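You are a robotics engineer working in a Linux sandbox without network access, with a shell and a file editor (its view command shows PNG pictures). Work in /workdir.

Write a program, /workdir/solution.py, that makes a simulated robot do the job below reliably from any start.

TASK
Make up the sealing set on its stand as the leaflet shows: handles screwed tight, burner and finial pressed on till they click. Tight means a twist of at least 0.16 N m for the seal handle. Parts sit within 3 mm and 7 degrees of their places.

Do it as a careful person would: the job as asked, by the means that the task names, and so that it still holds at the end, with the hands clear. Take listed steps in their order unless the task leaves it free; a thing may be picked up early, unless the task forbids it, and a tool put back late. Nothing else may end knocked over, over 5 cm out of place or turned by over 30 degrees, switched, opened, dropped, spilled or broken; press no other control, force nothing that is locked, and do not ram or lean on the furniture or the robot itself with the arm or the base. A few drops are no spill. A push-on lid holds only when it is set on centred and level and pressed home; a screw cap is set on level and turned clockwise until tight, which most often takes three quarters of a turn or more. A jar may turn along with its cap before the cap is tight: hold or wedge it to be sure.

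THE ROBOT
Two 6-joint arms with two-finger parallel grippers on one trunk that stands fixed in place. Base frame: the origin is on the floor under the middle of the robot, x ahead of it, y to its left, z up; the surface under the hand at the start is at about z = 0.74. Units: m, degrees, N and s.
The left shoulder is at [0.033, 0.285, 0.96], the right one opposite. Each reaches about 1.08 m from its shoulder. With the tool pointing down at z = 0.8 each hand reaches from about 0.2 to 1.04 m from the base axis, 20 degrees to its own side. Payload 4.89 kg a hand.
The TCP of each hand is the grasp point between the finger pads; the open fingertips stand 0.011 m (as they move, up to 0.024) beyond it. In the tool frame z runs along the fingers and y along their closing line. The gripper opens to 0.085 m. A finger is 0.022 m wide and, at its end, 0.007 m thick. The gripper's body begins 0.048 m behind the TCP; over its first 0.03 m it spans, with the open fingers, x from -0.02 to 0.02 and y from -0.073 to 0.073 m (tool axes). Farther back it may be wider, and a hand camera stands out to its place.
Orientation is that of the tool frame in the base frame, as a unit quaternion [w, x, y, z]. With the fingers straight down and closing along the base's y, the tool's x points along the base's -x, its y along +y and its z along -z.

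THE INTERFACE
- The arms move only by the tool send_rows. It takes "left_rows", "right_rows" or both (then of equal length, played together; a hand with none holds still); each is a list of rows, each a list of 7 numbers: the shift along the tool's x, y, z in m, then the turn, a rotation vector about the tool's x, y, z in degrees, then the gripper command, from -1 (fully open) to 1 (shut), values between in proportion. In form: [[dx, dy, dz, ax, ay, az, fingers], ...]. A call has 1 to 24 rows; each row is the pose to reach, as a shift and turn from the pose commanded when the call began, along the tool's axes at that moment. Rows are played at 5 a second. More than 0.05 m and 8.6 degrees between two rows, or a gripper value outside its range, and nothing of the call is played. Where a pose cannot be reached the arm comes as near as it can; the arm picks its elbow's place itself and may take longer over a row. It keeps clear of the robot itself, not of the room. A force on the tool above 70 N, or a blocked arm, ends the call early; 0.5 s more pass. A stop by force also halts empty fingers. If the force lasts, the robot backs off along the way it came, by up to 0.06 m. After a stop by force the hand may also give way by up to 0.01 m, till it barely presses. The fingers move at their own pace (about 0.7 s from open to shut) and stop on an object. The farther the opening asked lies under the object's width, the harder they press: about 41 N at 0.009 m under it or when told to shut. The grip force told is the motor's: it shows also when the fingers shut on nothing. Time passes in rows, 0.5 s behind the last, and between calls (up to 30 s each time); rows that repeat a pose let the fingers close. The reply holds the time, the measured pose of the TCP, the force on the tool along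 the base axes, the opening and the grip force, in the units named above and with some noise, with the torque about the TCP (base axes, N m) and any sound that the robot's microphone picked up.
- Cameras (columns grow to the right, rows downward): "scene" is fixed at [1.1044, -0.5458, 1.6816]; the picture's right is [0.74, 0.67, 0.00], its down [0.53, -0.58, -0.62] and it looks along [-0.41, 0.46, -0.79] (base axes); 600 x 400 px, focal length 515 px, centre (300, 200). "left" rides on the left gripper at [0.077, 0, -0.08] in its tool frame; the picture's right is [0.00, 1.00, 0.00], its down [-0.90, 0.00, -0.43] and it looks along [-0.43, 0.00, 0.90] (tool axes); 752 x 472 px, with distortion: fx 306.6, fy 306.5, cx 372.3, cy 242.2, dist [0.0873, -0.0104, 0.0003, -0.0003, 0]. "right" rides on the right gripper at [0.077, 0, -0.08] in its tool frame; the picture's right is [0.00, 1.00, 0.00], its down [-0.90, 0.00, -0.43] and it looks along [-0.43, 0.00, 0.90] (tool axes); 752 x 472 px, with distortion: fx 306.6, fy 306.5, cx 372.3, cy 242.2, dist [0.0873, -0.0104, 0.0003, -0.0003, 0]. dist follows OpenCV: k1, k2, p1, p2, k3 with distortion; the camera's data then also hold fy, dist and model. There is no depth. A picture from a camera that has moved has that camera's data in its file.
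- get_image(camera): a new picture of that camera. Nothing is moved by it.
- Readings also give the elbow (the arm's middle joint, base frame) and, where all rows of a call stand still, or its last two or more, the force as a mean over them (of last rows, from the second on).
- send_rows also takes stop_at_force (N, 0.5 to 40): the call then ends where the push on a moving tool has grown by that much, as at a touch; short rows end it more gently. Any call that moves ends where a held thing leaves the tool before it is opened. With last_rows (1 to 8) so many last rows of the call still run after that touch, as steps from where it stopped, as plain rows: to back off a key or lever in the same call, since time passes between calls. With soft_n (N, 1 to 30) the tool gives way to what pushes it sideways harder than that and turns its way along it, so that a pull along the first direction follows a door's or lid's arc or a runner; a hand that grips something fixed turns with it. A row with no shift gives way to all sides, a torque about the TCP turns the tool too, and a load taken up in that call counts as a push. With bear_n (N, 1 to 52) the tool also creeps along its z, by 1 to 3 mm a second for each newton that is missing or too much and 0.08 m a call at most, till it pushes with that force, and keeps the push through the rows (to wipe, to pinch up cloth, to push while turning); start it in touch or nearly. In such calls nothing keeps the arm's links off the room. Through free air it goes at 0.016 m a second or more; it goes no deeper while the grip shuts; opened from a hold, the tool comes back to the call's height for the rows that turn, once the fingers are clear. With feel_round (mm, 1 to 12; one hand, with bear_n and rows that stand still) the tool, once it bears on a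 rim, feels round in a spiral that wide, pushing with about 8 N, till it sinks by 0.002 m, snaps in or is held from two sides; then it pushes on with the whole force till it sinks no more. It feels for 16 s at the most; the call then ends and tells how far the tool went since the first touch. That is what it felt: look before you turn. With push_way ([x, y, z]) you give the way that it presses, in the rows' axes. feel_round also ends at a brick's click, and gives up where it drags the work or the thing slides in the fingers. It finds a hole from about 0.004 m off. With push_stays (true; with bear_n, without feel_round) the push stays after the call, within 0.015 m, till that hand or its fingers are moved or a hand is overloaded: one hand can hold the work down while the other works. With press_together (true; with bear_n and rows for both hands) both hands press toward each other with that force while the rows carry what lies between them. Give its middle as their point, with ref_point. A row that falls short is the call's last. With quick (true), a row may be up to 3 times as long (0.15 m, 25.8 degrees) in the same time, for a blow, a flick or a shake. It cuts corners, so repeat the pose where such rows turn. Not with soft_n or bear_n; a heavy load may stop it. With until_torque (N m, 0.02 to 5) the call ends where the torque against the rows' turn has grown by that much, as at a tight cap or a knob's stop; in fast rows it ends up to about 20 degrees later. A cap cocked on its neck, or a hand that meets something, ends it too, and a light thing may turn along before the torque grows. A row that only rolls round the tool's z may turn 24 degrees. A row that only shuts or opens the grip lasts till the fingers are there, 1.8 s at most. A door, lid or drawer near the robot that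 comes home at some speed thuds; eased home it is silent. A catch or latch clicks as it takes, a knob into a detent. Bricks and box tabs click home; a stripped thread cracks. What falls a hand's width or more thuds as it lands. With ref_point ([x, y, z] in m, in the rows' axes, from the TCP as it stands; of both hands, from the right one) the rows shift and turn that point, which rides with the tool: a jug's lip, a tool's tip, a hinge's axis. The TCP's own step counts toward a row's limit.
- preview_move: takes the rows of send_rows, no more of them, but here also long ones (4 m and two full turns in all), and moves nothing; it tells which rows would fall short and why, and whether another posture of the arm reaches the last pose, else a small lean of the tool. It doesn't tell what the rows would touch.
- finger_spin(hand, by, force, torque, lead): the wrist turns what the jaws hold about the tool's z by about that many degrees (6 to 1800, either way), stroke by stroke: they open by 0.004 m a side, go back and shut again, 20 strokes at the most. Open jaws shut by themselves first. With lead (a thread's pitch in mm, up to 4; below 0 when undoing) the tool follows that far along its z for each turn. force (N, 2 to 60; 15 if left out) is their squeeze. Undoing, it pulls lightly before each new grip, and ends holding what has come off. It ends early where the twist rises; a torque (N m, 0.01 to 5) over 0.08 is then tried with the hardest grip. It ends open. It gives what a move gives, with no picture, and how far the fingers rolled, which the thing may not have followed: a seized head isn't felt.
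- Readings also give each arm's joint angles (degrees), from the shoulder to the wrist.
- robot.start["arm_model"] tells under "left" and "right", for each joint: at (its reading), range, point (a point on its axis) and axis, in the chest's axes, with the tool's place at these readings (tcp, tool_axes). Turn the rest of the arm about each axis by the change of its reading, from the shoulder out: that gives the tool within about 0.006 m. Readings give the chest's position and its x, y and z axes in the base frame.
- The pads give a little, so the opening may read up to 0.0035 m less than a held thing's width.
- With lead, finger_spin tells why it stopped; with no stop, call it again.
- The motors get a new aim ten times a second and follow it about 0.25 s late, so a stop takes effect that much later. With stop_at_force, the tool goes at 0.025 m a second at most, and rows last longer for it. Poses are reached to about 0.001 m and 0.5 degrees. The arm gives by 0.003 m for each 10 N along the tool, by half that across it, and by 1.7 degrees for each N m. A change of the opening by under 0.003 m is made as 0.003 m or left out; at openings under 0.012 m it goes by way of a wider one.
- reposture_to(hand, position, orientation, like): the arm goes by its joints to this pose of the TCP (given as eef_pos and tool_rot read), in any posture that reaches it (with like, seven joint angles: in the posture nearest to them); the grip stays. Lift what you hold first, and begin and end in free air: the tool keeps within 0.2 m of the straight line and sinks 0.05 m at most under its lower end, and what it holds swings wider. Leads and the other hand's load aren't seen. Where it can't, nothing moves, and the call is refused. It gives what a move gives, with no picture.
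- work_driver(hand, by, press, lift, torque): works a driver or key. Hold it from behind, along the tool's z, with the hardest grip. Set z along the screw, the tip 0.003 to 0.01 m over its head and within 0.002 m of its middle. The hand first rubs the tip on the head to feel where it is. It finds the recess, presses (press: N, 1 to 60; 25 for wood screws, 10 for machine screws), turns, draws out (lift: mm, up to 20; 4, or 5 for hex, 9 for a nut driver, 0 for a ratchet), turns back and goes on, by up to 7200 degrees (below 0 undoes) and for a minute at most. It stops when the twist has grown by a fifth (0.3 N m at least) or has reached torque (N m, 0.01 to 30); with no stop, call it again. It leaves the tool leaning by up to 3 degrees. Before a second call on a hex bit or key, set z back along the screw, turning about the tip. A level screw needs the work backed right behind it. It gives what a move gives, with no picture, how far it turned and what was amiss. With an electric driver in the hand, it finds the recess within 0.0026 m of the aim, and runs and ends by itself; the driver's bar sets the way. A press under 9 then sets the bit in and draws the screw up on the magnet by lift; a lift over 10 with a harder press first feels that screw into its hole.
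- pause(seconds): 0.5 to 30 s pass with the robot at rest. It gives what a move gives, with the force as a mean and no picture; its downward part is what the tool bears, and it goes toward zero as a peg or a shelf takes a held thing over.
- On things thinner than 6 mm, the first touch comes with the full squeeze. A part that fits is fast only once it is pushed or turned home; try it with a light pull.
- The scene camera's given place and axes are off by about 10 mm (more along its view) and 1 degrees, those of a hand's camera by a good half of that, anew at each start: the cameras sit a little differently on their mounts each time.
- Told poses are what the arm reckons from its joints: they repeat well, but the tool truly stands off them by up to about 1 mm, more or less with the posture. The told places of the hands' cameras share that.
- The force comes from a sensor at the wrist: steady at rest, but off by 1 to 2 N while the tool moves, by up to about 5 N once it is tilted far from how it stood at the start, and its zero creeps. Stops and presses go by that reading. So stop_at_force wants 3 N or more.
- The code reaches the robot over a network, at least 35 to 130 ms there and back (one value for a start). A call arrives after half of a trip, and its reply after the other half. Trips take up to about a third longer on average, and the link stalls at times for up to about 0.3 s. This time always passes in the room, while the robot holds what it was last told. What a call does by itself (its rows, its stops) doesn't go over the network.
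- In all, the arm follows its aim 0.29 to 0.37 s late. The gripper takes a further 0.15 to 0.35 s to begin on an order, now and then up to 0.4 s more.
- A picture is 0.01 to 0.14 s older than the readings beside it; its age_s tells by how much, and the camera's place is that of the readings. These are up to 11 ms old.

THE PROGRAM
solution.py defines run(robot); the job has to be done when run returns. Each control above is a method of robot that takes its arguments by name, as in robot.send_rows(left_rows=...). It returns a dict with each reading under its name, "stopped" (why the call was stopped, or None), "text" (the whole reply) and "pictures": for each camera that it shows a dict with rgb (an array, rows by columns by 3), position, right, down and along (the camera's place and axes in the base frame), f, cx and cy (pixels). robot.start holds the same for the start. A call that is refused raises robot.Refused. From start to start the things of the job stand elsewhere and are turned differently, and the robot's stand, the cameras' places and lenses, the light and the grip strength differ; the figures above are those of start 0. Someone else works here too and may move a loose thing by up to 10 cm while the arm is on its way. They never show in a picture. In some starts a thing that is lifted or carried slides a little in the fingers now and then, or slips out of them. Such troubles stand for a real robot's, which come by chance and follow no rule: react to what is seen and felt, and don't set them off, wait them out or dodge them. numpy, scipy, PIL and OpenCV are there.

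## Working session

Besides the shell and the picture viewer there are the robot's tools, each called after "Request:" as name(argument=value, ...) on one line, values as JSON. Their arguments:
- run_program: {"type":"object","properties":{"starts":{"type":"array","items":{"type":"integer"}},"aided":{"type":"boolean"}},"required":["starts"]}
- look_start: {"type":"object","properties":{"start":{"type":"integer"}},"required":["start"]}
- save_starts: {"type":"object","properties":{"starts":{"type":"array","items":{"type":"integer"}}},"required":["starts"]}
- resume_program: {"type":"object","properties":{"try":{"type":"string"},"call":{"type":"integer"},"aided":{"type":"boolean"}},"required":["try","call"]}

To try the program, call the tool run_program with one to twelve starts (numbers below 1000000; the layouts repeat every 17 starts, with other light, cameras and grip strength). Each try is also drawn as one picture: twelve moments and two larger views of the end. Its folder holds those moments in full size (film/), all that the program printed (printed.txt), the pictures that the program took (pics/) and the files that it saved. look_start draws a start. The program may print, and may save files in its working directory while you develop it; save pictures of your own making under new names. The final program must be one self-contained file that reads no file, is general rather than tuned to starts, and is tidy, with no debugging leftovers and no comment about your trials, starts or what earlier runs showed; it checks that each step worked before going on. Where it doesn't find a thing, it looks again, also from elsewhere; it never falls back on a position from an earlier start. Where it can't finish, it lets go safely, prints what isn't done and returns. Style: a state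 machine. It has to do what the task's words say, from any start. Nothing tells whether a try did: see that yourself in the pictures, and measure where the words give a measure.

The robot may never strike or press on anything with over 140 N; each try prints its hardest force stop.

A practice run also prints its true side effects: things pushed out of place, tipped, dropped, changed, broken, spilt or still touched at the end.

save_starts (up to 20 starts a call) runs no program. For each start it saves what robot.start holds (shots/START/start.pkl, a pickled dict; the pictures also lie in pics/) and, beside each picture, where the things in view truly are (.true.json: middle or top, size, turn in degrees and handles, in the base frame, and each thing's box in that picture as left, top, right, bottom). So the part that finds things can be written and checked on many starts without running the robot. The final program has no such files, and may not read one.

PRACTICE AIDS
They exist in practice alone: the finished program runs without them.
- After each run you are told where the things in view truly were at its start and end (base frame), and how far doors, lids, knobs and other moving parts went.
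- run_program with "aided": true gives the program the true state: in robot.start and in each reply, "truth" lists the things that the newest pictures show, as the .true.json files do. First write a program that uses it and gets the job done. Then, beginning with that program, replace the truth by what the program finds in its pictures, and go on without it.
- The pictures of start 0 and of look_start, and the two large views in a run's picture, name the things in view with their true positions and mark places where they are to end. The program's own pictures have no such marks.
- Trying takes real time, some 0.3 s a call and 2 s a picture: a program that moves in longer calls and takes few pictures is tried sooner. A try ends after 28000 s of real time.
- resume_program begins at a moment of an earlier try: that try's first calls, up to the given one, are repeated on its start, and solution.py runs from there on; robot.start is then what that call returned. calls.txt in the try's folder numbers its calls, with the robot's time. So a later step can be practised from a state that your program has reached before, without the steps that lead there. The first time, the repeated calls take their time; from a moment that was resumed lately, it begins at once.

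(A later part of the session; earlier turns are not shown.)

```bash
cd /workdir && wc -l src/*.py
```

```text
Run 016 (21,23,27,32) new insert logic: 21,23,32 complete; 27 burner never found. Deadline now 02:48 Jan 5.
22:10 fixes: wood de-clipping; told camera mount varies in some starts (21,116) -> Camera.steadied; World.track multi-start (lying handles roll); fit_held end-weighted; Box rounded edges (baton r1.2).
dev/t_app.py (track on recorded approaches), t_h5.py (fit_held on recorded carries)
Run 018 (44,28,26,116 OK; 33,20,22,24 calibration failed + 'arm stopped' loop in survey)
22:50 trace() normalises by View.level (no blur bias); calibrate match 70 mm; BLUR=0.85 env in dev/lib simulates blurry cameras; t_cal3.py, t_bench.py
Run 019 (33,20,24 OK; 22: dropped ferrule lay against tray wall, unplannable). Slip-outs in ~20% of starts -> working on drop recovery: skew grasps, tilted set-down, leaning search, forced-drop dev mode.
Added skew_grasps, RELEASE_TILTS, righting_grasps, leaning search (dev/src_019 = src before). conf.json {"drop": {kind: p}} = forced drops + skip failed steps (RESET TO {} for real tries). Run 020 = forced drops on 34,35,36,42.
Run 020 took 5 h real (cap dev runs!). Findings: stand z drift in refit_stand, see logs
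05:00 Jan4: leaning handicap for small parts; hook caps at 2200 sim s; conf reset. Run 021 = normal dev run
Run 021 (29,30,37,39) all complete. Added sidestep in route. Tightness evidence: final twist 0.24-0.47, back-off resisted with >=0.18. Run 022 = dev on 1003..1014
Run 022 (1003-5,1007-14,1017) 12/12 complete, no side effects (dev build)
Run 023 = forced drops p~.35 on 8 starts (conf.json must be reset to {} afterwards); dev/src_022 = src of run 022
Run 023 forced drops (47): 7/8 complete (1011 lost the finial; hook skips failed steps so "made up" is misleading); conf.json reset. stand moved 7 cm in 1003/1012 (check logs)
08:40 fixes after 023: leaning batons (fit_seated, MOST_TILT), spool tops as floor, insert stray check, re-look after troubled set_down, standing pass 0.7/inf. dev/t_insp.py
09:00 overflow() penalty for finial, second look after survey if missing, forget same-material parts when nowhere to be seen
Run 024 = dev build of current src on 1496,1498,1499,1502,1504-6,1508-12 (dev/src_024)
Run 024: 11/12; 1508 failed (handle 2 'does not go in', never tight, die pulled out). Also look: 1499 baton3, 1505 die3/handles, 1510/1511 ferrule shut to 0
09:45 found: rounded box end edges were self-hidden (margin .3) -> baton x unconstrained; handle insert must go on to SCREW after feel_round (lifting pulls die out); add too-deep check. dev/t_all.py = regression bench
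Run 025 = forced slides (conf slide/fake/off; RESET conf.json after) on 1600-1607
Run 025 (forced): 6/8; dead ends: burner re-pressed after click (need step.fast), take_hold repeats on askew handle, look_round no room; die caught by stud gets dropped by withdraw. conf reset
   303 src/a_head.py
    95 src/b_shapes.py
   506 src/c_view.py
   182 src/d_arm.py
   270 src/e_world.py
   296 src/f_plan.py
   543 src/g_job.py
  2195 total
```

```bash
cd /workdir && cat -n src/g_job.py | sed -n 1,330p
```

```text
     1	
     2	
     3	# ---------------------------------------------------------------- the job
     4	
     5	TIGHT = 0.25
     6	THREAD_LEAD = 1 * MM
     7	MOST_SETBACKS = 12
     8	
     9	
    10	class State(Enum):
    11	    SURVEY = auto()     # find the stand, trays, leaflet and parts, and calibrate the cameras
    12	    CHOOSE = auto()     # take the next step of the leaflet
    13	    FIND = auto()       # look again for parts that aren't where they were
    14	    PLAN = auto()       # choose the part, the hand and the grasp
    15	    APPROACH = auto()   # go over the part and look at it
    16	    GRASP = auto()
    17	    CARRY = auto()      # go over the goal and look at it and at the part in the fingers
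    18	    INSERT = auto()
    19	    SET_DOWN = auto()   # put the part in a free place, to take it anew
    20	    SCREW = auto()
    21	    PRESS = auto()
    22	    CHECK = auto()      # see that the part is home
    23	    INSPECT = auto()    # see that all parts on the stand are still in place
    24	    RECOVER = auto()
    25	    FINISH = auto()
    26	    END = auto()
    27	
    28	
    29	class Job:
    30	    def __init__(self, robot):
    31	        self.robot, self.world = robot, World()
    32	        self.hands = [Hand(robot, 'left'), Hand(robot, 'right')]
    33	        self.step = self.move = self.held = self.last_seen = None
    34	        self.surveyed = self.inspection_due = False
    35	        self.setbacks, self.inspections, self.slid = 0, 0, 0.0
    36	
    37	    def run(self, state=State.SURVEY):
    38	        while state is not State.END:
    39	            try:
    40	                state = getattr(self, state.name.lower())()
    41	            except (Trouble, self.robot.Refused) as trouble:
    42	                print(f'{self.step.name if self.step else "survey"}, {state.name}: {trouble}')
    43	                state = State.END if state is State.FINISH else State.RECOVER
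    44	        undone = [step.name for step in self.world.steps if not step.done]
    45	        print('Not done: ' + ', '.join(undone) if undone else 'The sealing set is made up.')
    46	
    47	    # -------- moving and looking
    48	
    49	    @property
    50	    def hand(self):
    51	        return self.hands[0]
    52	
    53	    def go(self, goal):
    54	        """Takes the working hand to a pose by a free way, with room under what it holds in case that slides."""
    55	        if self.held is None:
    56	            self.hand.travel(*Room(self.world).route(self.hand, goal))
    57	        else:
    58	            part = self.move.part
    59	            load = self.held.out(part.shape.skin[::3])
    60	            load = np.vstack([load, load - goal.R[2] * self.slack(goal)])
    61	            self.hand.travel(*Room(self.world, part).route(self.hand, goal, load), speed=0.05)
    62	
    63	    def slack(self, tool):
    64	        """How far the held part can slide down and still be held, with the tool at this pose."""
    65	        top = (tool @ self.held).out(self.move.part.shape.skin)[:, 2].max()
    66	        return np.clip(top - tool.out(Z * fingertip(self.move.grasp.width))[2] - 4 * MM, 0, 40 * MM)
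    67	
    68	    def park(self):
    69	        sign = SIGN[self.hand.side]
    70	        self.go(Pose((0.36, 0.6 * sign, 1.13), tool_axes(30 * sign)))
    71	
    72	    def use(self, hand):
    73	        if hand is not self.hand:
    74	            self.park()
    75	            self.hands.reverse()
    76	
    77	    def use_nearest(self, place):
    78	        if not reaches(self.hand, place):
    79	            self.use(min(self.hands, key=lambda hand: length(shoulder(hand.side) - place)))
    80	
    81	    def look_at_scene(self):
    82	        return View(self.robot.get_image(camera='scene')['pictures']['scene'], Camera())
    83	
    84	    def look_at(self, target, yaw, distance, pitch=0):
    85	        self.hand.asked = OPEN
    86	        self.go(vantage(self.hand.side, target, yaw, distance, pitch))
    87	        return self.hand.look()
    88	
    89	    def look_round(self, target, distance=0.27):
    90	        """Pictures from three sides, a little different after each setback."""
    91	        wrist = posture(self.hand.side, self.hand.aim)
    92	        way = 1 if wrist and wrist[0][5] > 0 else -1
    93	        swerve = 17 * (self.setbacks % 3)
    94	        return [self.look_at(target, way * yaw + swerve, distance) for yaw in (-110, 0, 110)]
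    95	
    96	    def hover(self, part, grasp):
    97	        """The pose from which the hand goes straight along its fingers to a grasp."""
    98	        tool = part.pose @ grasp.tool
    99	        tips = tool.out(Z * fingertip(grasp.opening))
   100	        rise = max(part.skin[:, 2].max() + 0.02, TABLE_Z + 0.075, tips[2] + 0.03) - tips[2]
   101	        return within_reach(self.hand.side, tool.shifted(tool.R[:, 2] * max(rise / tool.R[2, 2], -0.11)))
   102	
   103	    def close_in(self, part, grasp):
   104	        """From the hover pose, goes round the part and shuts the fingers."""
   105	        hand, tool = self.hand, part.pose @ grasp.tool
   106	        way = tool.R[:, 2] * min((tool.p - hand.aim.p) @ tool.R[:, 2], 0.08)
   107	        hand.travel(tool.shifted(-way), speed=0.03)
   108	        if hand.feel(way, 5) and length(hand.pose.p - tool.p) > 1.5 * MM:
   109	            raise Trouble('the fingers met something on their way')
   110	        hand.fingers(SHUT)
   111	        if grasp.width and not hand.holds(grasp):
   112	            raise Trouble(f'the fingers shut to {hand.opening / MM:.0f} mm, not on the part')
   113	
   114	    def let_go(self, part, grasp):
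   115	        hand = self.hand
   116	        hand.fingers(grasp.opening)
   117	        self.held = None
   118	        back = -hand.aim.R[:, 2]
   119	        clear = part.skin[:, 2].max() + 0.02 - hand.aim.out(Z * fingertip(grasp.opening))[2]
   120	        hand.travel(within_reach(hand.side, hand.aim.shifted(back * np.clip(clear / back[2], 0.03, 0.1))), speed=0.03)
   121	
   122	    def forget(self, part, refuted=True):
   123	        self.last_seen = part.middle
   124	        self.world.loose = [other for other in self.world.loose if other is not part]
   125	        if refuted:
   126	            self.world.refuted.append(part)
   127	
   128	    # -------- states
   129	
   130	    def survey(self):
   131	        world = self.world
   132	        scene = self.look_at_scene()
   133	        first_views = [scene, *(hand.look() for hand in self.hands)]
   134	        for hand in self.hands:
   135	            hand.travel(within_reach(hand.side, hand.aim.raised(1.1)))
   136	        self.find_stand(first_views)
   137	        areas = []
   138	        for hand in sorted(self.hands, key=lambda each: each.side != 'right'):
   139	            self.use(hand)
   140	            kind = TRAYS[hand.side]
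   141	            beside = world.stand.pose.p - 0.27 * Y if kind == 'seal tray' else world.seal_tray.pose.out(0.53 * Y)
   142	            overview = self.look_at(beside, 0, 0.4)
   143	            within = 0.11 + 0.03 * self.setbacks
   144	            world.find_tray(kind, [overview], beside, within)
   145	            if kind == 'seal tray' and kind in world.fixtures:
   146	                world.find_leaflet([scene, overview])
   147	            areas.append((world.stand.pose.p, self.calibrate_camera()))
   148	            scene = self.look_at_scene()
   149	            overview.update()
   150	            near = world.fixtures[kind].pose.p if kind in world.fixtures else beside
   151	            views = self.look_round(near + 0.02 * Z)
   152	            if not world.find_tray(kind, [overview, *views], near, within):
   153	                raise Trouble(f'the {kind} is not in sight')
   154	            areas.append((world.fixtures[kind].pose.p, [overview, *views]))
   155	            if kind == 'seal tray':
   156	                align(scene, world.stand)
   157	                world.find_leaflet([scene, overview, *views])
   158	        world.search(*areas[1:])
   159	        if missing := world.missing().keys():
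   160	            self.last_seen = world.fixtures[TRAYS['right' if missing & {'die', 'ferrule', 'handle'} else 'left']].middle
   161	        self.surveyed = True
   162	        return State.CHOOSE
   163	
   164	    def find_stand(self, views):
   165	        for yaw in (0, -40, 40):
   166	            stands = [Thing('stand', flat_pose(0.75, 0.05, TABLE_Z)) for _ in views]
   167	            scores = [match(stand, [view], 0.36, 180, 5 * MM) for stand, view in zip(stands, views)]
   168	            if max(scores) > 0.5:
   169	                self.world.fixtures['stand'] = stands[np.argmax(scores)]
   170	                return
   171	            self.hand.travel(vantage(self.hand.side, np.array([0.75, 0, TABLE_Z]), yaw, 0.45))
   172	            views = [self.hand.look()]
   173	        raise Trouble('the stand is not in sight')
   174	
   175	    def calibrate_camera(self):
   176	        stand, views = self.world.stand, []
   177	        for distance in (0.25, 0.3):
   178	            views += self.look_round(stand.middle, distance)
   179	            views.append(self.look_at(stand.middle, 30, distance, 25))
   180	            if calibrate(stand, views):
   181	                return views
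   182	        raise Trouble(f'the {self.hand.side} camera cannot be calibrated on the stand')
   183	
   184	    def choose(self):
   185	        world = self.world
   186	        step = next((step for step in world.steps if not step.done), None)
   187	        if step is None or self.inspection_due:
   188	            return State.INSPECT
   189	        if step is not self.step:
   190	            self.step, self.setbacks, world.shunned = step, 0, []
   191	        if self.last_seen is not None or not world.has_part(step):
   192	            return State.FIND
   193	        return self.fastening() if step.part else State.PLAN
   194	
   195	    def fastening(self):
   196	        if self.step.kind == 'handle':
   197	            return State.SCREW
   198	        return State.PRESS if SHAPES[self.step.kind].work else State.CHECK
   199	
   200	    def find(self):
   201	        """Looks from place to place. If the part is nowhere, those that it can be mistaken for are sought anew."""
   202	        world, step = self.world, self.step
   203	        middle = world.stand.pose.p
   204	        places = [] if self.last_seen is None else [self.last_seen]
   205	        places += [*(world.fixtures[kind].pose.p for kind in TRAYS.values()), middle]
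   206	        places += [middle + [ahead, aside, 0] for ahead in (0.17, -0.2) for aside in (0, 0.3, -0.3)]
   207	        self.last_seen = None
   208	        for place in places:
   209	            for part in self.look_over(place):
   210	                if part.kind == step.kind and part.tilt > 1 and length((part.middle - place)[:2]) > 0.05:
   211	                    world.loose = [other for other in world.loose if other is not part]
   212	                    self.look_over(part.middle)
   213	            if not world.missing()[step.kind]:
   214	                break
   215	        if not world.has_part(step):
   216	            world.loose = [part for part in world.loose if part.shape.material != SHAPES[step.kind].material]
   217	            raise Trouble('the part is nowhere to be seen')
   218	        return State.CHOOSE
   219	
   220	    def look_over(self, place):
   221	        """Brings what is known of the things round a place up to date. Returns the parts newly found."""
   222	        world, step, place = self.world, self.step, np.array([*place[:2], TABLE_Z + 0.02])
   223	        self.use_nearest(place)
   224	        views = self.look_round(place, 0.29)
   225	        for kind in TRAYS.values():
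   226	            if length(world.fixtures[kind].pose.p - place) < 0.25:
   227	                world.find_tray(kind, views, world.fixtures[kind].pose.p)
   228	        if length(world.stand.pose.p - place) < 0.25 and world.refit_stand(views) and not step.part:
   229	            seated = Thing(step.kind, world.seat(step, step.rest))
   230	            if (world.fit_seated(seated, views) or 0) > 0.6 and world.sits(seated, step.rest - 2, step.rest + 2):
   231	                step.part = seated
   232	        for part in world.review(views, place, 0.2):
   233	            world.loose.remove(part)
   234	        return world.search((place, views), dropped=step.kind)
   235	
   236	    def plan(self):
   237	        self.move = plan_step(self.world, self.hands, self.step)
   238	        if self.move is None:
   239	            for part in [part for part in self.world.loose if part.kind == self.step.kind]:
   240	                self.forget(part)
   241	            raise Trouble('no part can be got at')
   242	        self.move.part.pose = self.move.pick
   243	        return State.APPROACH
   244	
   245	    def approach(self):
   246	        world, part, grasp = self.world, self.move.part, self.move.grasp
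   247	        self.use(self.move.hand)
   248	        self.hand.asked = grasp.opening
   249	        world.shunned.append(part.pose @ grasp.tool)
   250	        self.go(self.hover(part, grasp))
   251	        view = self.hand.look()
   252	        if world.track(part, view) < (0.25 if world.times_refuted(part) else 0.45):
   253	            self.forget(part)
   254	            raise Trouble('the part is not where it was')
   255	        if angle_between(part.axis, self.move.pick.R[:, 2]) > 45:
   256	            raise Trouble('the part lies the other way round')
   257	        if (gone := world.review([view], part.middle, 0.11)) and not self.setbacks:
   258	            self.last_seen = gone[0].middle
   259	            raise Trouble(f'a {gone[0].kind} nearby is not where it was')
   260	        if not best_way(Room(world, part), self.hand, [part.pose], grasp):
   261	            raise Trouble('there is less room for the fingers than there seemed to be')
   262	        return State.GRASP
   263	
   264	    def grasp(self):
   265	        hand, part, grasp = self.hand, self.move.part, self.move.grasp
   266	        self.close_in(part, grasp)
   267	        held = grasp.tool.inverse()
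   268	        self.held = held.shifted((hand.pose.into(part.middle) - held.out(part.shape.middle)) * [1, 0, 1])
   269	        self.slid = 0.0
   270	        self.lift_out()
   271	        return State.CARRY
   272	
   273	    def lift_out(self):
   274	        """Lifts the held part straight up, out of any hole and off any pin."""
   275	        hand, entry = self.hand, self.world.seat(self.step, self.step.entry).p
   276	        foot = (hand.aim @ self.held).p
   277	        rise = max(0.02, entry[2] + 0.008 - foot[2] if length((foot - entry)[:2]) < 0.02 else 0)
   278	        hand.travel(hand.aim.shifted(Z * rise), speed=0.015)
   279	
   280	    def carry(self):
   281	        world, hand, move, step = self.world, self.hand, self.move, self.step
   282	        part, before, tool = move.part, world.stand.pose, move.goal @ self.held.inverse()
   283	        rise = max(25 * MM, self.slack(tool) + 5 * MM) + (step.depth if move.final else 0)
   284	        self.go(within_reach(hand.side, tool.shifted(Z * rise)))
   285	        view = hand.look()
   286	        if not hand.holds(move.grasp):
   287	            raise Trouble('the part has slipped out')
   288	        slanted = min(move.pick.R[2, 2], move.goal.R[2, 2]) < 0.999 or self.setbacks > 2
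   289	        self.held = fit_held(part, self.held, view, world.things(part), self.slack(tool), slanted)
   290	        self.slid += (move.goal @ self.held.inverse()).p[2] - tool.p[2]
   291	        if not move.final:
   292	            world.review([view], move.goal.p, 0.11)
   293	            return State.SET_DOWN
   294	        if self.slid > step.depth + 1.5 * MM:
   295	            self.move = plan_aside(world, move, self.held)
   296	            return State.CARRY
   297	        if not world.refit_stand([view]):
   298	            self.last_seen = world.stand.middle
   299	            raise Trouble('the stand is not clearly seen')
   300	        if step.on:
   301	            world.fit_seated(step.on.part, [view], rise_mm=0)
   302	        seat = world.seat(step, step.rest)
   303	        shift = length(seat.p - move.goal.p)
   304	        move.goal = Pose(seat.p, seat.R @ before.R.T @ move.goal.R)
   305	        if shift > 8 * MM:
   306	            raise Trouble('the stand has been moved')
   307	        return State.INSERT
   308	
   309	    def insert(self):
   310	        """Lowers the part until it bears. On the rim it feels round; in the opening it pushes till it is down.
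   311	        A handle that sinks no further may hang on the thread already, so it is turned and not lifted."""
   312	        hand, move, step = self.hand, self.move, self.step
   313	        seated = move.goal @ self.held.inverse()
   314	        hand.clicked = False
   315	        hand.travel(seated.shifted(Z * (step.depth + self.slack(seated) + 5 * MM)), speed=0.02)
   316	        before = np.inf
   317	        for attempt in range(5):
   318	            short = self.lower_to(seated.p[2])
   319	            if length((hand.pose.p - seated.p)[:2]) > 8 * MM:
   320	                raise Trouble('the part has gone off its place')
   321	            if max(short, short + self.slid) < -8 * MM:
   322	                self.inspection_due = True
   323	                raise Trouble('what should carry the part is not there')
   324	            if short + self.slid < step.depth / 2 or (abs(short) < step.depth / 2 if step.on else self.is_caught()):
   325	                if short < 2.5 * MM or before - short < 0.5 * MM:
   326	                    break
   327	                before = short
   328	                hand.rest(4, bear_n=10, push_way=hand.downward())
   329	            elif attempt < 2:
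   330	                hand.rest(4, bear_n=10, feel_round=3 + attempt, push_way=hand.downward())
```

```bash
cd /workdir && cat -n src/g_job.py | sed -n '331,$p'
```

```text
   331	            elif step.kind == 'handle' or hand.clicked:
   332	                hand.travel(seated.shifted(Z * short))
   333	                break
   334	            else:
   335	                raise Trouble('the part does not go in')
   336	        self.world.loose.remove(move.part)
   337	        step.part, move.part.pose = move.part, move.goal
   338	        if step.kind == 'handle':
   339	            return State.SCREW
   340	        self.let_go(move.part, move.grasp)
   341	        return State.CHECK if hand.clicked else self.fastening()
   342	
   343	    def lower_to(self, height):
   344	        """Lowers the tool until the part bears, which it should at the height. Returns how far above that it does."""
   345	        hand, hanging = self.hand, self.hand.force[2]
   346	        for _ in range(20):
   347	            touched = hand.feel(Z * min(height - 2.5 * MM - hand.aim.p[2], -2.5 * MM), 4, 3 * MM)
   348	            if not hand.holds(self.move.grasp):
   349	                raise Trouble('the part has slipped out')
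   350	            if touched or hand.force[2] - hanging > 3:
   351	                return hand.pose.p[2] - height
   352	        raise Trouble('there is nothing under the part')
   353	
   354	    def is_caught(self):
   355	        """Whether the part meets something to either side, as it does in its hole or on its pin."""
   356	        hand, middle, pushes = self.hand, self.hand.aim.shifted(Z * MM), []
   357	        for side in (1, -1, 0):
   358	            hand.play([middle @ Pose(side * 2.5 * MM * Y)] * 4)
   359	            pushes.append(hand.force @ middle.R[:, 1])
   360	        return min(pushes[2] - pushes[0], pushes[1] - pushes[2]) > 1.5
   361	
   362	    def set_down(self):
   363	        hand, move, part = self.hand, self.move, self.move.part
   364	        resting = move.goal @ self.held.inverse()
   365	        hand.travel(resting.shifted(Z * (self.slack(resting) + 8 * MM)), speed=0.02)
   366	        self.lower_to(resting.p[2])
   367	        part.pose = move.goal
   368	        if part.tilt < 45:
   369	            part.pose = part.pose.turned(swing(part.axis, Z), min(part.skin, key=lambda point: point[2]))
   370	        self.let_go(part, move.grasp)
   371	        if self.setbacks > 1:
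   372	            self.forget(part, refuted=False)
   373	        self.setbacks += 1
   374	        return State.CHOOSE if self.setbacks <= MOST_SETBACKS else State.FINISH
   375	
   376	    def take_hold(self):
   377	        """Grips a part that is set on, to fasten it."""
   378	        move = self.move = plan_fastening(self.world, self.hands, self.step.part)
   379	        move.part.pose = move.pick
   380	        self.use(move.hand)
   381	        self.hand.asked = move.grasp.opening
   382	        self.go(self.hover(move.part, move.grasp))
   383	        self.see_seated(self.step.home - 2.5, self.step.rest + 4)
   384	        self.close_in(move.part, move.grasp)
   385	
   386	    def screw(self):
   387	        """Turns the handle in long strokes until the twist rises, then bit by bit until it is tight."""
   388	        if self.held is None:
   389	            self.take_hold()
   390	        self.held = None
   391	        hand, part, grasp = self.hand, self.step.part, self.move.grasp
   392	        back, on = stroke_room(Room(self.world, part), hand, hand.aim @ grasp.tool.inverse(), grasp)
   393	        span, idle, turned, bits = back + on, hand.torque[2], 0, 0
   394	        if span < 40:
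   395	            raise Trouble('there is no room to turn the handle')
   396	        while not bits or hand.torque[2] - idle < TIGHT:
   397	            if turned > 11 * 360:
   398	                if not bits:
   399	                    self.count_as_carried(part)
   400	                raise Trouble('the handle does not get tight')
   401	            if on < (4 if bits else 20):
   402	                on += self.regrip(min(64, span - on) if bits else span - on)
   403	                continue
   404	            before = hand.aim
   405	            if bits:
   406	                self.twist(4, rests=2)
   407	                bits = bits + 1 if bits < 12 or hand.torque[2] - idle > 0.08 else 0
   408	            elif not self.twist(on, until_torque=0.1):
   409	                bits = 1
   410	            stroke = wrap(-bearing((hand.aim.R @ before.R.T)[:, 0]) - 168) + 168
   411	            on, turned = on - stroke, turned + max(stroke, 4)
   412	        part.pose.p[2] = self.world.seat(self.step, self.step.home).p[2]
   413	        self.let_go(part, grasp)
   414	        return State.CHECK
   415	
   416	    def count_as_carried(self, handle):
   417	        """A handle that turns freely on and on is not on the thread, and has to be set on anew."""
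   418	        tool = self.hand.aim
   419	        self.held = tool.inverse() @ (tool @ self.move.grasp.tool.inverse()).raised(handle.pose.p[2])
   420	        self.step.part, self.slid = None, 0.0
   421	        self.world.loose.append(handle)
   422	
   423	    def twist(self, degrees, rests=0, lead=THREAD_LEAD, **options):
   424	        """Turns the hand clockwise about the handle's axis, following the thread down."""
   425	        tool = self.move.grasp.tool
   426	        rows = int(np.ceil(abs(degrees) / (21 if tool.R[2, 2] < -0.999 else 8)))
   427	        axis = self.hand.aim @ tool.inverse()
   428	        poses = [axis @ flat_pose(0, 0, -lead * by / 360, -by) @ tool for by in np.arange(1, rows + 1) * degrees / rows]
   429	        return self.hand.play(poses + poses[-1:] * rests, **options)
   430	
   431	    def regrip(self, degrees):
   432	        hand, grasp = self.hand, self.move.grasp
   433	        hand.fingers(grasp.opening)
   434	        if not self.twist(-degrees, rests=1, lead=0):
   435	            raise Trouble('the hand cannot turn back')
   436	        hand.fingers(SHUT)
   437	        if not hand.holds(grasp):
   438	            raise Trouble('the handle is no longer between the fingers')
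   439	        return degrees
   440	
   441	    def press(self):
   442	        """Bears down on the part, harder each time, until it clicks."""
   443	        self.take_hold()
   444	        hand, step = self.hand, self.step
   445	        hand.clicked = False
   446	        hand.feel(-Z * 8 * MM, 4, 2 * MM)
   447	        for newtons in (15, 25, 35, 45, 52):
   448	            if not hand.clicked:
   449	                hand.rest(6, bear_n=newtons, push_way=hand.downward())
   450	        self.let_go(step.part, self.move.grasp)
   451	        if not hand.clicked:
   452	            raise Trouble('the part does not click')
   453	        step.part.pose.p[2] = self.world.seat(step, step.home).p[2]
   454	        return State.CHECK
   455	
   456	    def see_seated(self, lowest, highest):
   457	        """Sees that the step's part is in its place, between two heights (mm). If it isn't, it counts as loose."""
   458	        world, step, part = self.world, self.step, self.step.part
   459	        back, asked = self.hand.aim, self.hand.asked
   460	        for second_look in (False, True):
   461	            views = self.look_round(part.middle, 0.22) if second_look else [self.hand.look()]
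   462	            seen = part.at(part.pose)
   463	            like = world.fit_seated(seen, views, apart=part) or 0
   464	            if like > 0.4 and world.sits(seen, lowest, highest):
   465	                part.pose = seen.pose
   466	                if second_look:
   467	                    self.hand.asked = asked
   468	                    self.go(back)
   469	                return
   470	        step.part = None
   471	        if like > 0.5:
   472	            world.loose.append(seen)
   473	        self.last_seen = part.middle
   474	        raise Trouble('the part is not in its place')
   475	
   476	    def check(self):
   477	        step = self.step
   478	        self.see_seated(step.home - 3, step.home + 2.5)
   479	        step.part.pose.p[2] = self.world.seat(step, step.home).p[2]
   480	        step.done = True
   481	        return State.CHOOSE
   482	
   483	    def inspect(self):
   484	        """Takes up again the steps whose parts lean or have left the stand."""
   485	        world = self.world
   486	        self.inspections, self.inspection_due = self.inspections + 1, False
   487	        self.use_nearest(world.stand.pose.p)
   488	        views = self.look_round(world.stand.middle + 0.03 * Z, 0.3)
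   489	        world.refit_stand(views)
   490	        for step in [step for step in reversed(world.steps) if step.part]:
   491	            seen = step.part.at(step.part.pose)
   492	            like = world.fit_seated(seen, views, apart=step.part)
   493	            if seen.tilt > MOST_TILT:
   494	                world.loose.append(seen)
   495	            if seen.tilt > MOST_TILT or (like is not None and like < 0.2):
   496	                step.part, step.done = None, False
   497	        complete = all(step.done for step in world.steps)
   498	        return State.FINISH if complete or self.inspections > 3 else State.CHOOSE
   499	
   500	    def recover(self):
   501	        hand, move = self.hand, self.move
   502	        self.setbacks += 1
   503	        if self.setbacks > MOST_SETBACKS:
   504	            return State.FINISH
   505	        if not self.surveyed:
   506	            return State.SURVEY
   507	        hand.rest()
   508	        if self.held is not None and hand.holds(move.grasp):
   509	            self.lift_out()
   510	            if self.setbacks % 2 == 0:
   511	                self.world.shunned.append(move.goal @ move.grasp.tool)
   512	                self.move = plan_aside(self.world, move, self.held)
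   513	            return State.CARRY
   514	        self.withdraw()
   515	        return State.CHOOSE
   516	
   517	    def withdraw(self):
   518	        """Opens the fingers and draws the hand back from whatever it is near."""
   519	        hand = self.hand
   520	        if self.held is not None:
   521	            self.move.part.pose = hand.pose @ self.held
   522	            self.forget(self.move.part, refuted=False)
   523	            self.held = None
   524	        if hand.asked == SHUT:
   525	            hand.fingers(hand.opening + 7 * MM)
   526	        if hand.aim.p[2] < TABLE_Z + 0.13:
   527	            self.last_seen = hand.aim.p if self.last_seen is None else self.last_seen
   528	            hand.travel(within_reach(hand.side, hand.aim.shifted(-0.06 * hand.aim.R[:, 2])), speed=0.02)
   529	
   530	    def finish(self):
   531	        """Puts down what is still held and takes the hand clear."""
   532	        if self.held is not None and self.hand.holds(self.move.grasp):
   533	            self.move = plan_aside(self.world, self.move, self.held)
   534	            self.carry()
   535	            self.set_down()
   536	        self.withdraw()
   537	        if self.world.fixtures:
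   538	            self.park()
   539	        return State.END
   540	
   541	
   542	def run(robot):
   543	    Job(robot).run()
```

```bash
cd /workdir && cat -n src/e_world.py
```

```text
     1	
     2	
     3	# ---------------------------------------------------------------- what is on the table
     4	
     5	MOST_TILT = 3.5
     6	
     7	
     8	class World:
     9	    """The stand, trays and leaflet, the loose parts, and the steps with the parts that are on the stand. refuted are
    10	    parts that a close look did not bear out; shunned are poses of the tool in which the present step went wrong."""
    11	
    12	    def __init__(self):
    13	        self.fixtures, self.loose, self.steps = {}, [], leaflet_steps()
    14	        self.refuted, self.shunned = [], []
    15	
    16	    @property
    17	    def stand(self):
    18	        return self.fixtures['stand']
    19	
    20	    @property
    21	    def seal_tray(self):
    22	        return self.fixtures['seal tray']
    23	
    24	    @property
    25	    def mounted(self):
    26	        return [step.part for step in self.steps if step.part]
    27	
    28	    def things(self, apart=None):
    29	        return [thing for thing in [*self.fixtures.values(), *self.loose, *self.mounted] if thing is not apart]
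    30	
    31	    def missing(self):
    32	        return Counter(step.kind for step in self.steps if not step.part) - Counter(part.kind for part in self.loose)
    33	
    34	    def has_part(self, step):
    35	        return step.part is not None or any(part.kind == step.kind for part in self.loose)
    36	
    37	    def floor(self, points):
    38	        """The height of the level surface under each point."""
    39	        heights = np.full(len(points), TABLE_Z)
    40	        for kind in FLOORS.keys() & self.fixtures.keys():
    41	            thing = self.fixtures[kind]
    42	            over = (np.abs(thing.pose.into(points)[:, :2]) < thing.shape.high[:2]).all(axis=1)
    43	            heights[over] = np.maximum(heights[over], TABLE_Z + FLOORS[kind])
    44	        for part in self.mounted:
    45	            if part.kind.endswith('spool'):
    46	                over = np.linalg.norm((points - part.pose.p)[:, :2], axis=1) < part.shape.high[0]
    47	                heights[over] = part.pose.p[2] + part.shape.height
    48	        return heights
    49	
    50	    def seat(self, step, height):
    51	        """The pose of a step's part with its underside at this height (mm) of the stand."""
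    52	        seat = self.stand.pose @ Pose(np.array([*step.place, height]) * MM)
    53	        if step.on and step.on.part:
    54	            seat.p[:2] = step.on.part.pose.out(Z * step.on.part.shape.height)[:2]
    55	        return seat
    56	
    57	    def move_stand(self, pose):
    58	        change = pose @ self.stand.pose.inverse()
    59	        self.stand.pose = pose
    60	        for part in self.mounted:
    61	            part.pose = change @ part.pose
    62	
    63	    def sits(self, part, lowest, highest):
    64	        """Whether a part is upright, with its underside between two heights (mm) of the stand."""
    65	        return part.tilt < MOST_TILT and lowest < self.stand.pose.into(part.pose.p)[2] / MM < highest
    66	
    67	    def refit_stand(self, views):
    68	        """Takes the stand's pose from pictures, also if it has been moved. Returns whether they bear it out."""
    69	        stand = self.stand.at(self.stand.pose)
    70	        share, count = fit(stand, views, self.loose + self.mounted, (2, 2, 1), (0, 0, 1), (4, 2.5, 1.5))
    71	        if share < 0.55 and match(stand, views, 0.13, 45) > 0.4:
    72	            share, count = fit(stand, views, [], (5, 5, 1), (0, 0, 3), (8, 4, 2.5, 1.5))
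    73	        if share < 0.55 or count < 40:
    74	            return False
    75	        self.move_stand(stand.pose)
    76	        return True
    77	
    78	    def fit_seated(self, part, views, apart=None, rise_mm=2.5):
    79	        """Fits a part that stands in its place on the stand, and returns its likeness. A baton has so much play in
    80	        its hole that it can lean to any side."""
    81	        others, upright = self.things(apart or part), part.pose
    82	        fit(part, views, others, (0.5, 0.5, rise_mm), (0, 0, part.shape.square), (5, 2.5, 1.5))
    83	        like = likeness(part, views, others)
    84	        if part.kind.endswith('baton') and len(views) > 1:
    85	            to_beat = max((like or 0) + 0.15, 0.5)
    86	            for lean in itertools.product((-6, 0, 6), (-6, 0, 6), [0]):
    87	                leaning = part.at(upright.turned(turn(upright.R @ lean, 1), upright.out(Z * 7 * MM)))
    88	                fit(leaning, views, others, (0.7, 0.7, 1), (1, 1, 1), (4, 2.5, 1.5))
    89	                if (better := likeness(leaning, views, others) or 0) > to_beat:
    90	                    like = to_beat = better
    91	                    part.pose = leaning.pose
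    92	        return like
    93	
    94	    def find_tray(self, kind, views, near, within=0.11):
    95	        """Looks for a tray round a place. Returns whether its rim is clearly seen."""
    96	        tray = Thing(kind, flat_pose(*near[:2], TABLE_Z))
    97	        if match(tray, views, within, 45) < 0.35:
    98	            return False
    99	        sure = fit(tray, views, self.loose, (3, 3, 0), (0, 0, 1.5), (4, 2.5, 1.5))[0] > 0.55
   100	        if sure or kind not in self.fixtures:
   101	            self.fixtures[kind] = tray
   102	        return sure
   103	
   104	    def find_leaflet(self, views):
   105	        """The leaflet leans back behind the seal tray."""
   106	        behind = Pose((-0.16, 0, 0), turn(Z, 90) @ turn(X, 90 - LEAFLET_LEAN))
   107	        leaflet = self.fixtures['leaflet'] = Thing('leaflet', self.seal_tray.pose @ behind)
   108	        match_leaflet(leaflet, views, 0.12, 10)
   109	        fit(leaflet, views, [], (6, 6, 0), (0, 0, 2), (5, 3, 2))
   110	
   111	    def settle(self, part, views, shift_mm=2, others=None):
   112	        """Fits a loose part as it rests on a level floor, or as it leans if that fits clearly better. Returns its
   113	        likeness."""
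   114	        others = self.things(part) if others is None else others
   115	        turns = part.shape.square or 10 < part.tilt < 170
   116	        fit(part, views, others, (shift_mm, shift_mm, 0), (0, 0, 10 * turns), (2 * shift_mm, 3, 2, 1.5))
   117	        level = likeness(part, views, others)
   118	        if level and len(views) > 1:
   119	            leaning = part.at(part.pose)
   120	            fit(leaning, views, others, (1, 1, 2), (4, 4, 2 * turns), (4, 3, 2, 1.5))
   121	            better = likeness(leaning, views, others) or 0
   122	            if better > level + 0.12 and np.abs(leaning.skin - part.skin)[:, 2].max() > 2 * MM:
   123	                part.pose = leaning.pose
   124	                return better
   125	        return level
   126	
   127	    def track(self, part, view):
   128	        """Fits a loose part that may have rolled or been nudged a little way, or lie the other way round. Returns its
   129	        likeness."""
   130	        others = self.things(part)
   131	
   132	        def fitted(pose, handicap=0.1):
   133	            seen = part.at(pose)
   134	            return (self.settle(seen, [view], 3, others) or 0) - handicap, seen.pose
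   135	
   136	        fits = [fitted(part.pose, 0), fitted(part.pose @ part.shape.reversal)]
   137	        if fits[0][0] < 0.75:
   138	            fits += [fitted(part.pose.shifted(shift)) for shift in grid_of(np.zeros(3), 12 * MM, 3 * MM)]
   139	        like, part.pose = max(fits, key=lambda entry: entry[0])
   140	        return like
   141	
   142	    def times_refuted(self, part):
   143	        return sum(other.kind == part.kind and length(other.middle - part.middle) < 4 * MM for other in self.refuted)
   144	
   145	    def overlaps(self, part):
   146	        """Whether a part would be inside another one, in the table or a tray, or deeper in the stand than its holes
   147	        allow."""
   148	        floor = self.floor(part.middle[None])[0]
   149	        return (part.middle[2] < floor + 2 * MM or part.skin[:, 2].min() < min(floor, TABLE_Z + TRAY_FLOOR) - 6 * MM
   150	                or any(length(other.middle - part.middle) < other.shape.size + part.shape.size
   151	                       and np.mean(other.distance(part.inside) < 0) > 0.1 for other in self.loose + self.mounted))
   152	
   153	    def search(self, *areas, dropped=None):
   154	        """Looks for the missing parts in areas, each given by its middle and pictures of it: first for clear standing
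   155	        ones, then for lying ones too. Parts of the kind that may have been dropped can also lean on something, if
   156	        that fits clearly better. Returns those found."""
   157	        grids, centres = [], cKDTree([centre[:2] for centre, _ in areas])
   158	        for centre, views in areas:
   159	            spots = grid_of(centre, 0.2 if dropped else 0.26, 2 * MM)
   160	            spots[:, 2] = self.floor(spots)
   161	            own = np.linalg.norm((spots - centre)[:, :2], axis=1) < centres.query(spots[:, :2])[0] + 0.07
   162	            grids.append((spots[own], views))
   163	        found, known = [], len(self.loose)
   164	        for attitude, least in (('standing', np.inf if dropped else 0.7), ('lying', 0.62), ('leaning', 0.5)):
   165	            for kind, (spots, views) in itertools.product(self.missing(), grids):
   166	                if attitude != 'leaning' or kind == dropped:
   167	                    found += [(quality - 0.1 * (attitude == 'leaning'), quality, part)
   168	                              for quality, part in self.candidates(kind, views, spots, attitude)]
   169	            for _, quality, part in sorted(found, key=lambda entry: -entry[0]):
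   170	                if quality > least and self.missing()[part.kind] and not self.overlaps(part):
   171	                    self.loose.append(part)
   172	        return self.loose[known:]
   173	
   174	    def candidates(self, kind, views, spots, attitude):
   175	        """The best guesses at a part, fitted, each with its quality. The finial's outline also fits inside the
   176	        larger brass parts."""
   177	        found, most = [], self.missing()[kind] + (24 if attitude == 'leaning' else 4)
   178	        for score, part in guesses(kind, views, spots, attitude):
   179	            if len(found) > most or score < 0.2:
   180	                break
   181	            if not self.overlaps(part) and not any(part.is_near(other) for _, other in found):
   182	                bold = part.shape.material in ('red', 'green', 'blue')
   183	                vague = attitude == 'leaning' and part.shape.size < 20 * MM
   184	                quality = (score + (self.settle(part, views, 3) or 0)) / 2 + 0.08 * bold - 0.1 * vague
   185	                if kind == 'finial':
   186	                    quality -= 0.4 * overflow(part, views)
   187	                found.append((quality - 0.1 * self.times_refuted(part), part))
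   188	        return found
   189	
   190	    def review(self, views, centre, radius):
   191	        """Refits the loose parts near a place, and returns those that are no longer where they were."""
   192	        gone = []
   193	        for part in self.loose:
   194	            if length((part.middle - centre)[:2]) < radius and part not in views[0].carried:
   195	                seen = part.at(part.pose)
   196	                like = self.settle(seen, views, 2.5, self.things(part))
   197	                if like is not None and like < 0.2:
   198	                    gone.append(part)
   199	                elif like is not None and like > 0.55:
   200	                    part.pose = seen.pose
   201	        return gone
   202	
   203	
   204	MARGIN = 15 * MM
   205	LINK_SHARES = np.linspace(0, 1, 14)[:, None, None]
   206	LINK_RADII = np.array([(0.042, 0.072, 0.072, 0.072, 0.09, 0.09)] + [(0.042, 0.046, 0.046, 0.05, 0.062, 0.06)] * 13)
   207	
   208	
   209	class Room:
   210	    """The space that the things leave free, apart from the part that is being handled. Gaps count up to MARGIN."""
   211	
   212	    def __init__(self, world, apart=None):
   213	        self.world = world
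   214	        cloud = np.vstack([thing.skin for thing in world.things(apart)])
   215	        self.cloud = cloud[np.argsort(cloud[:, 2])]
   216	        self.heights = self.cloud[:, 2].copy()
   217	        self.tree = cKDTree(self.cloud)
   218	
   219	    def hand_gap(self, tool, opening, shifts=((0, 0, 0),)):
   220	        """The gap under the hand at a pose, and round it at shifts from that pose."""
   221	        hand = gripper(opening)
   222	        corners = tool.out(hand.corners)
   223	        gap = min((corners[:, 2] - self.world.floor(corners)).min(), MARGIN)
   224	        if gap <= 0:
   225	            return gap
   226	        low, high = hand.corners.min(axis=0) - MARGIN, hand.corners.max(axis=0) + MARGIN
   227	        for shift in shifts:
   228	            local = tool.shifted(shift).into(
   229	                self.cloud[np.searchsorted(self.heights, corners[:, 2].min() + shift[2] - MARGIN):])
   230	            gap = min(gap, hand.distance(local[((local > low) & (local < high)).all(axis=1)]))
   231	            if gap <= 0:
   232	                break
   233	        return gap
   234	
   235	    def arm_gap(self, joints):
   236	        middles = joints[:-1] + LINK_SHARES * np.diff(joints, axis=0)
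   237	        free = np.minimum(self.tree.query(middles, distance_upper_bound=0.11)[0], middles[..., 2] - TABLE_Z)
   238	        return min((free - LINK_RADII).min(), MARGIN)
   239	
   240	    def part_gap(self, skin):
   241	        return min(self.tree.query(skin, distance_upper_bound=MARGIN)[0].min(),
   242	                   (skin[:, 2] - self.world.floor(skin)).min(), MARGIN)
   243	
   244	    def gap(self, hand, tool, load):
   245	        """The least gap round the arm, the hand and the points of its load (tool frame); below zero out of reach."""
   246	        arm = posture(hand.side, tool)
   247	        if arm is None:
   248	            return -1.0
   249	        return min(self.arm_gap(arm[1]), self.hand_gap(tool, hand.opening),
   250	                   self.hand_gap(tool, hand.asked) if load is None else self.part_gap(tool.out(load)))
   251	
   252	    def is_clear(self, hand, start, goal, load, margin):
   253	        at, distance, degrees = between(hand.side, start, goal)
   254	        shares = np.linspace(0, 1, int(distance / 0.012 + degrees / 7) + 2)
   255	        return all(self.gap(hand, at(share), load) >= margin for share in shares)
   256	
   257	    def route(self, hand, goal, load=None):
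   258	        """Waypoints up, across and down to the goal; up at a slant if something overhangs the arm. An empty hand
   259	        crosses above the height of any loose part."""
   260	        start = hand.aim
   261	        if self.gap(hand, goal, load) < 0:
   262	            raise Trouble(f'there is no room for the {hand.side} arm')
   263	        margins = [min(self.gap(hand, pose, load) - 2 * MM, 3 * MM) for pose in (start, goal)]
   264	        lowest = max(min(start.p[2], goal.p[2]), TABLE_Z + 0.125 if load is None else 0)
   265	        for aside, height in itertools.product(0.05 * np.array([0 * X, X, Y, -Y, -X]), np.arange(lowest, 1.25, 0.015)):
   266	            up, across = (within_reach(hand.side, pose.raised(height)) for pose in (start.shifted(aside), goal))
   267	            if (self.is_clear(hand, up, across, load, 0.8 * MARGIN) and self.is_clear(hand, start, up, load, margins[0])
   268	                    and self.is_clear(hand, across, goal, load, margins[1])):
   269	                return up, across, goal
   270	        raise Trouble(f'there is no free way for the {hand.side} arm')
```

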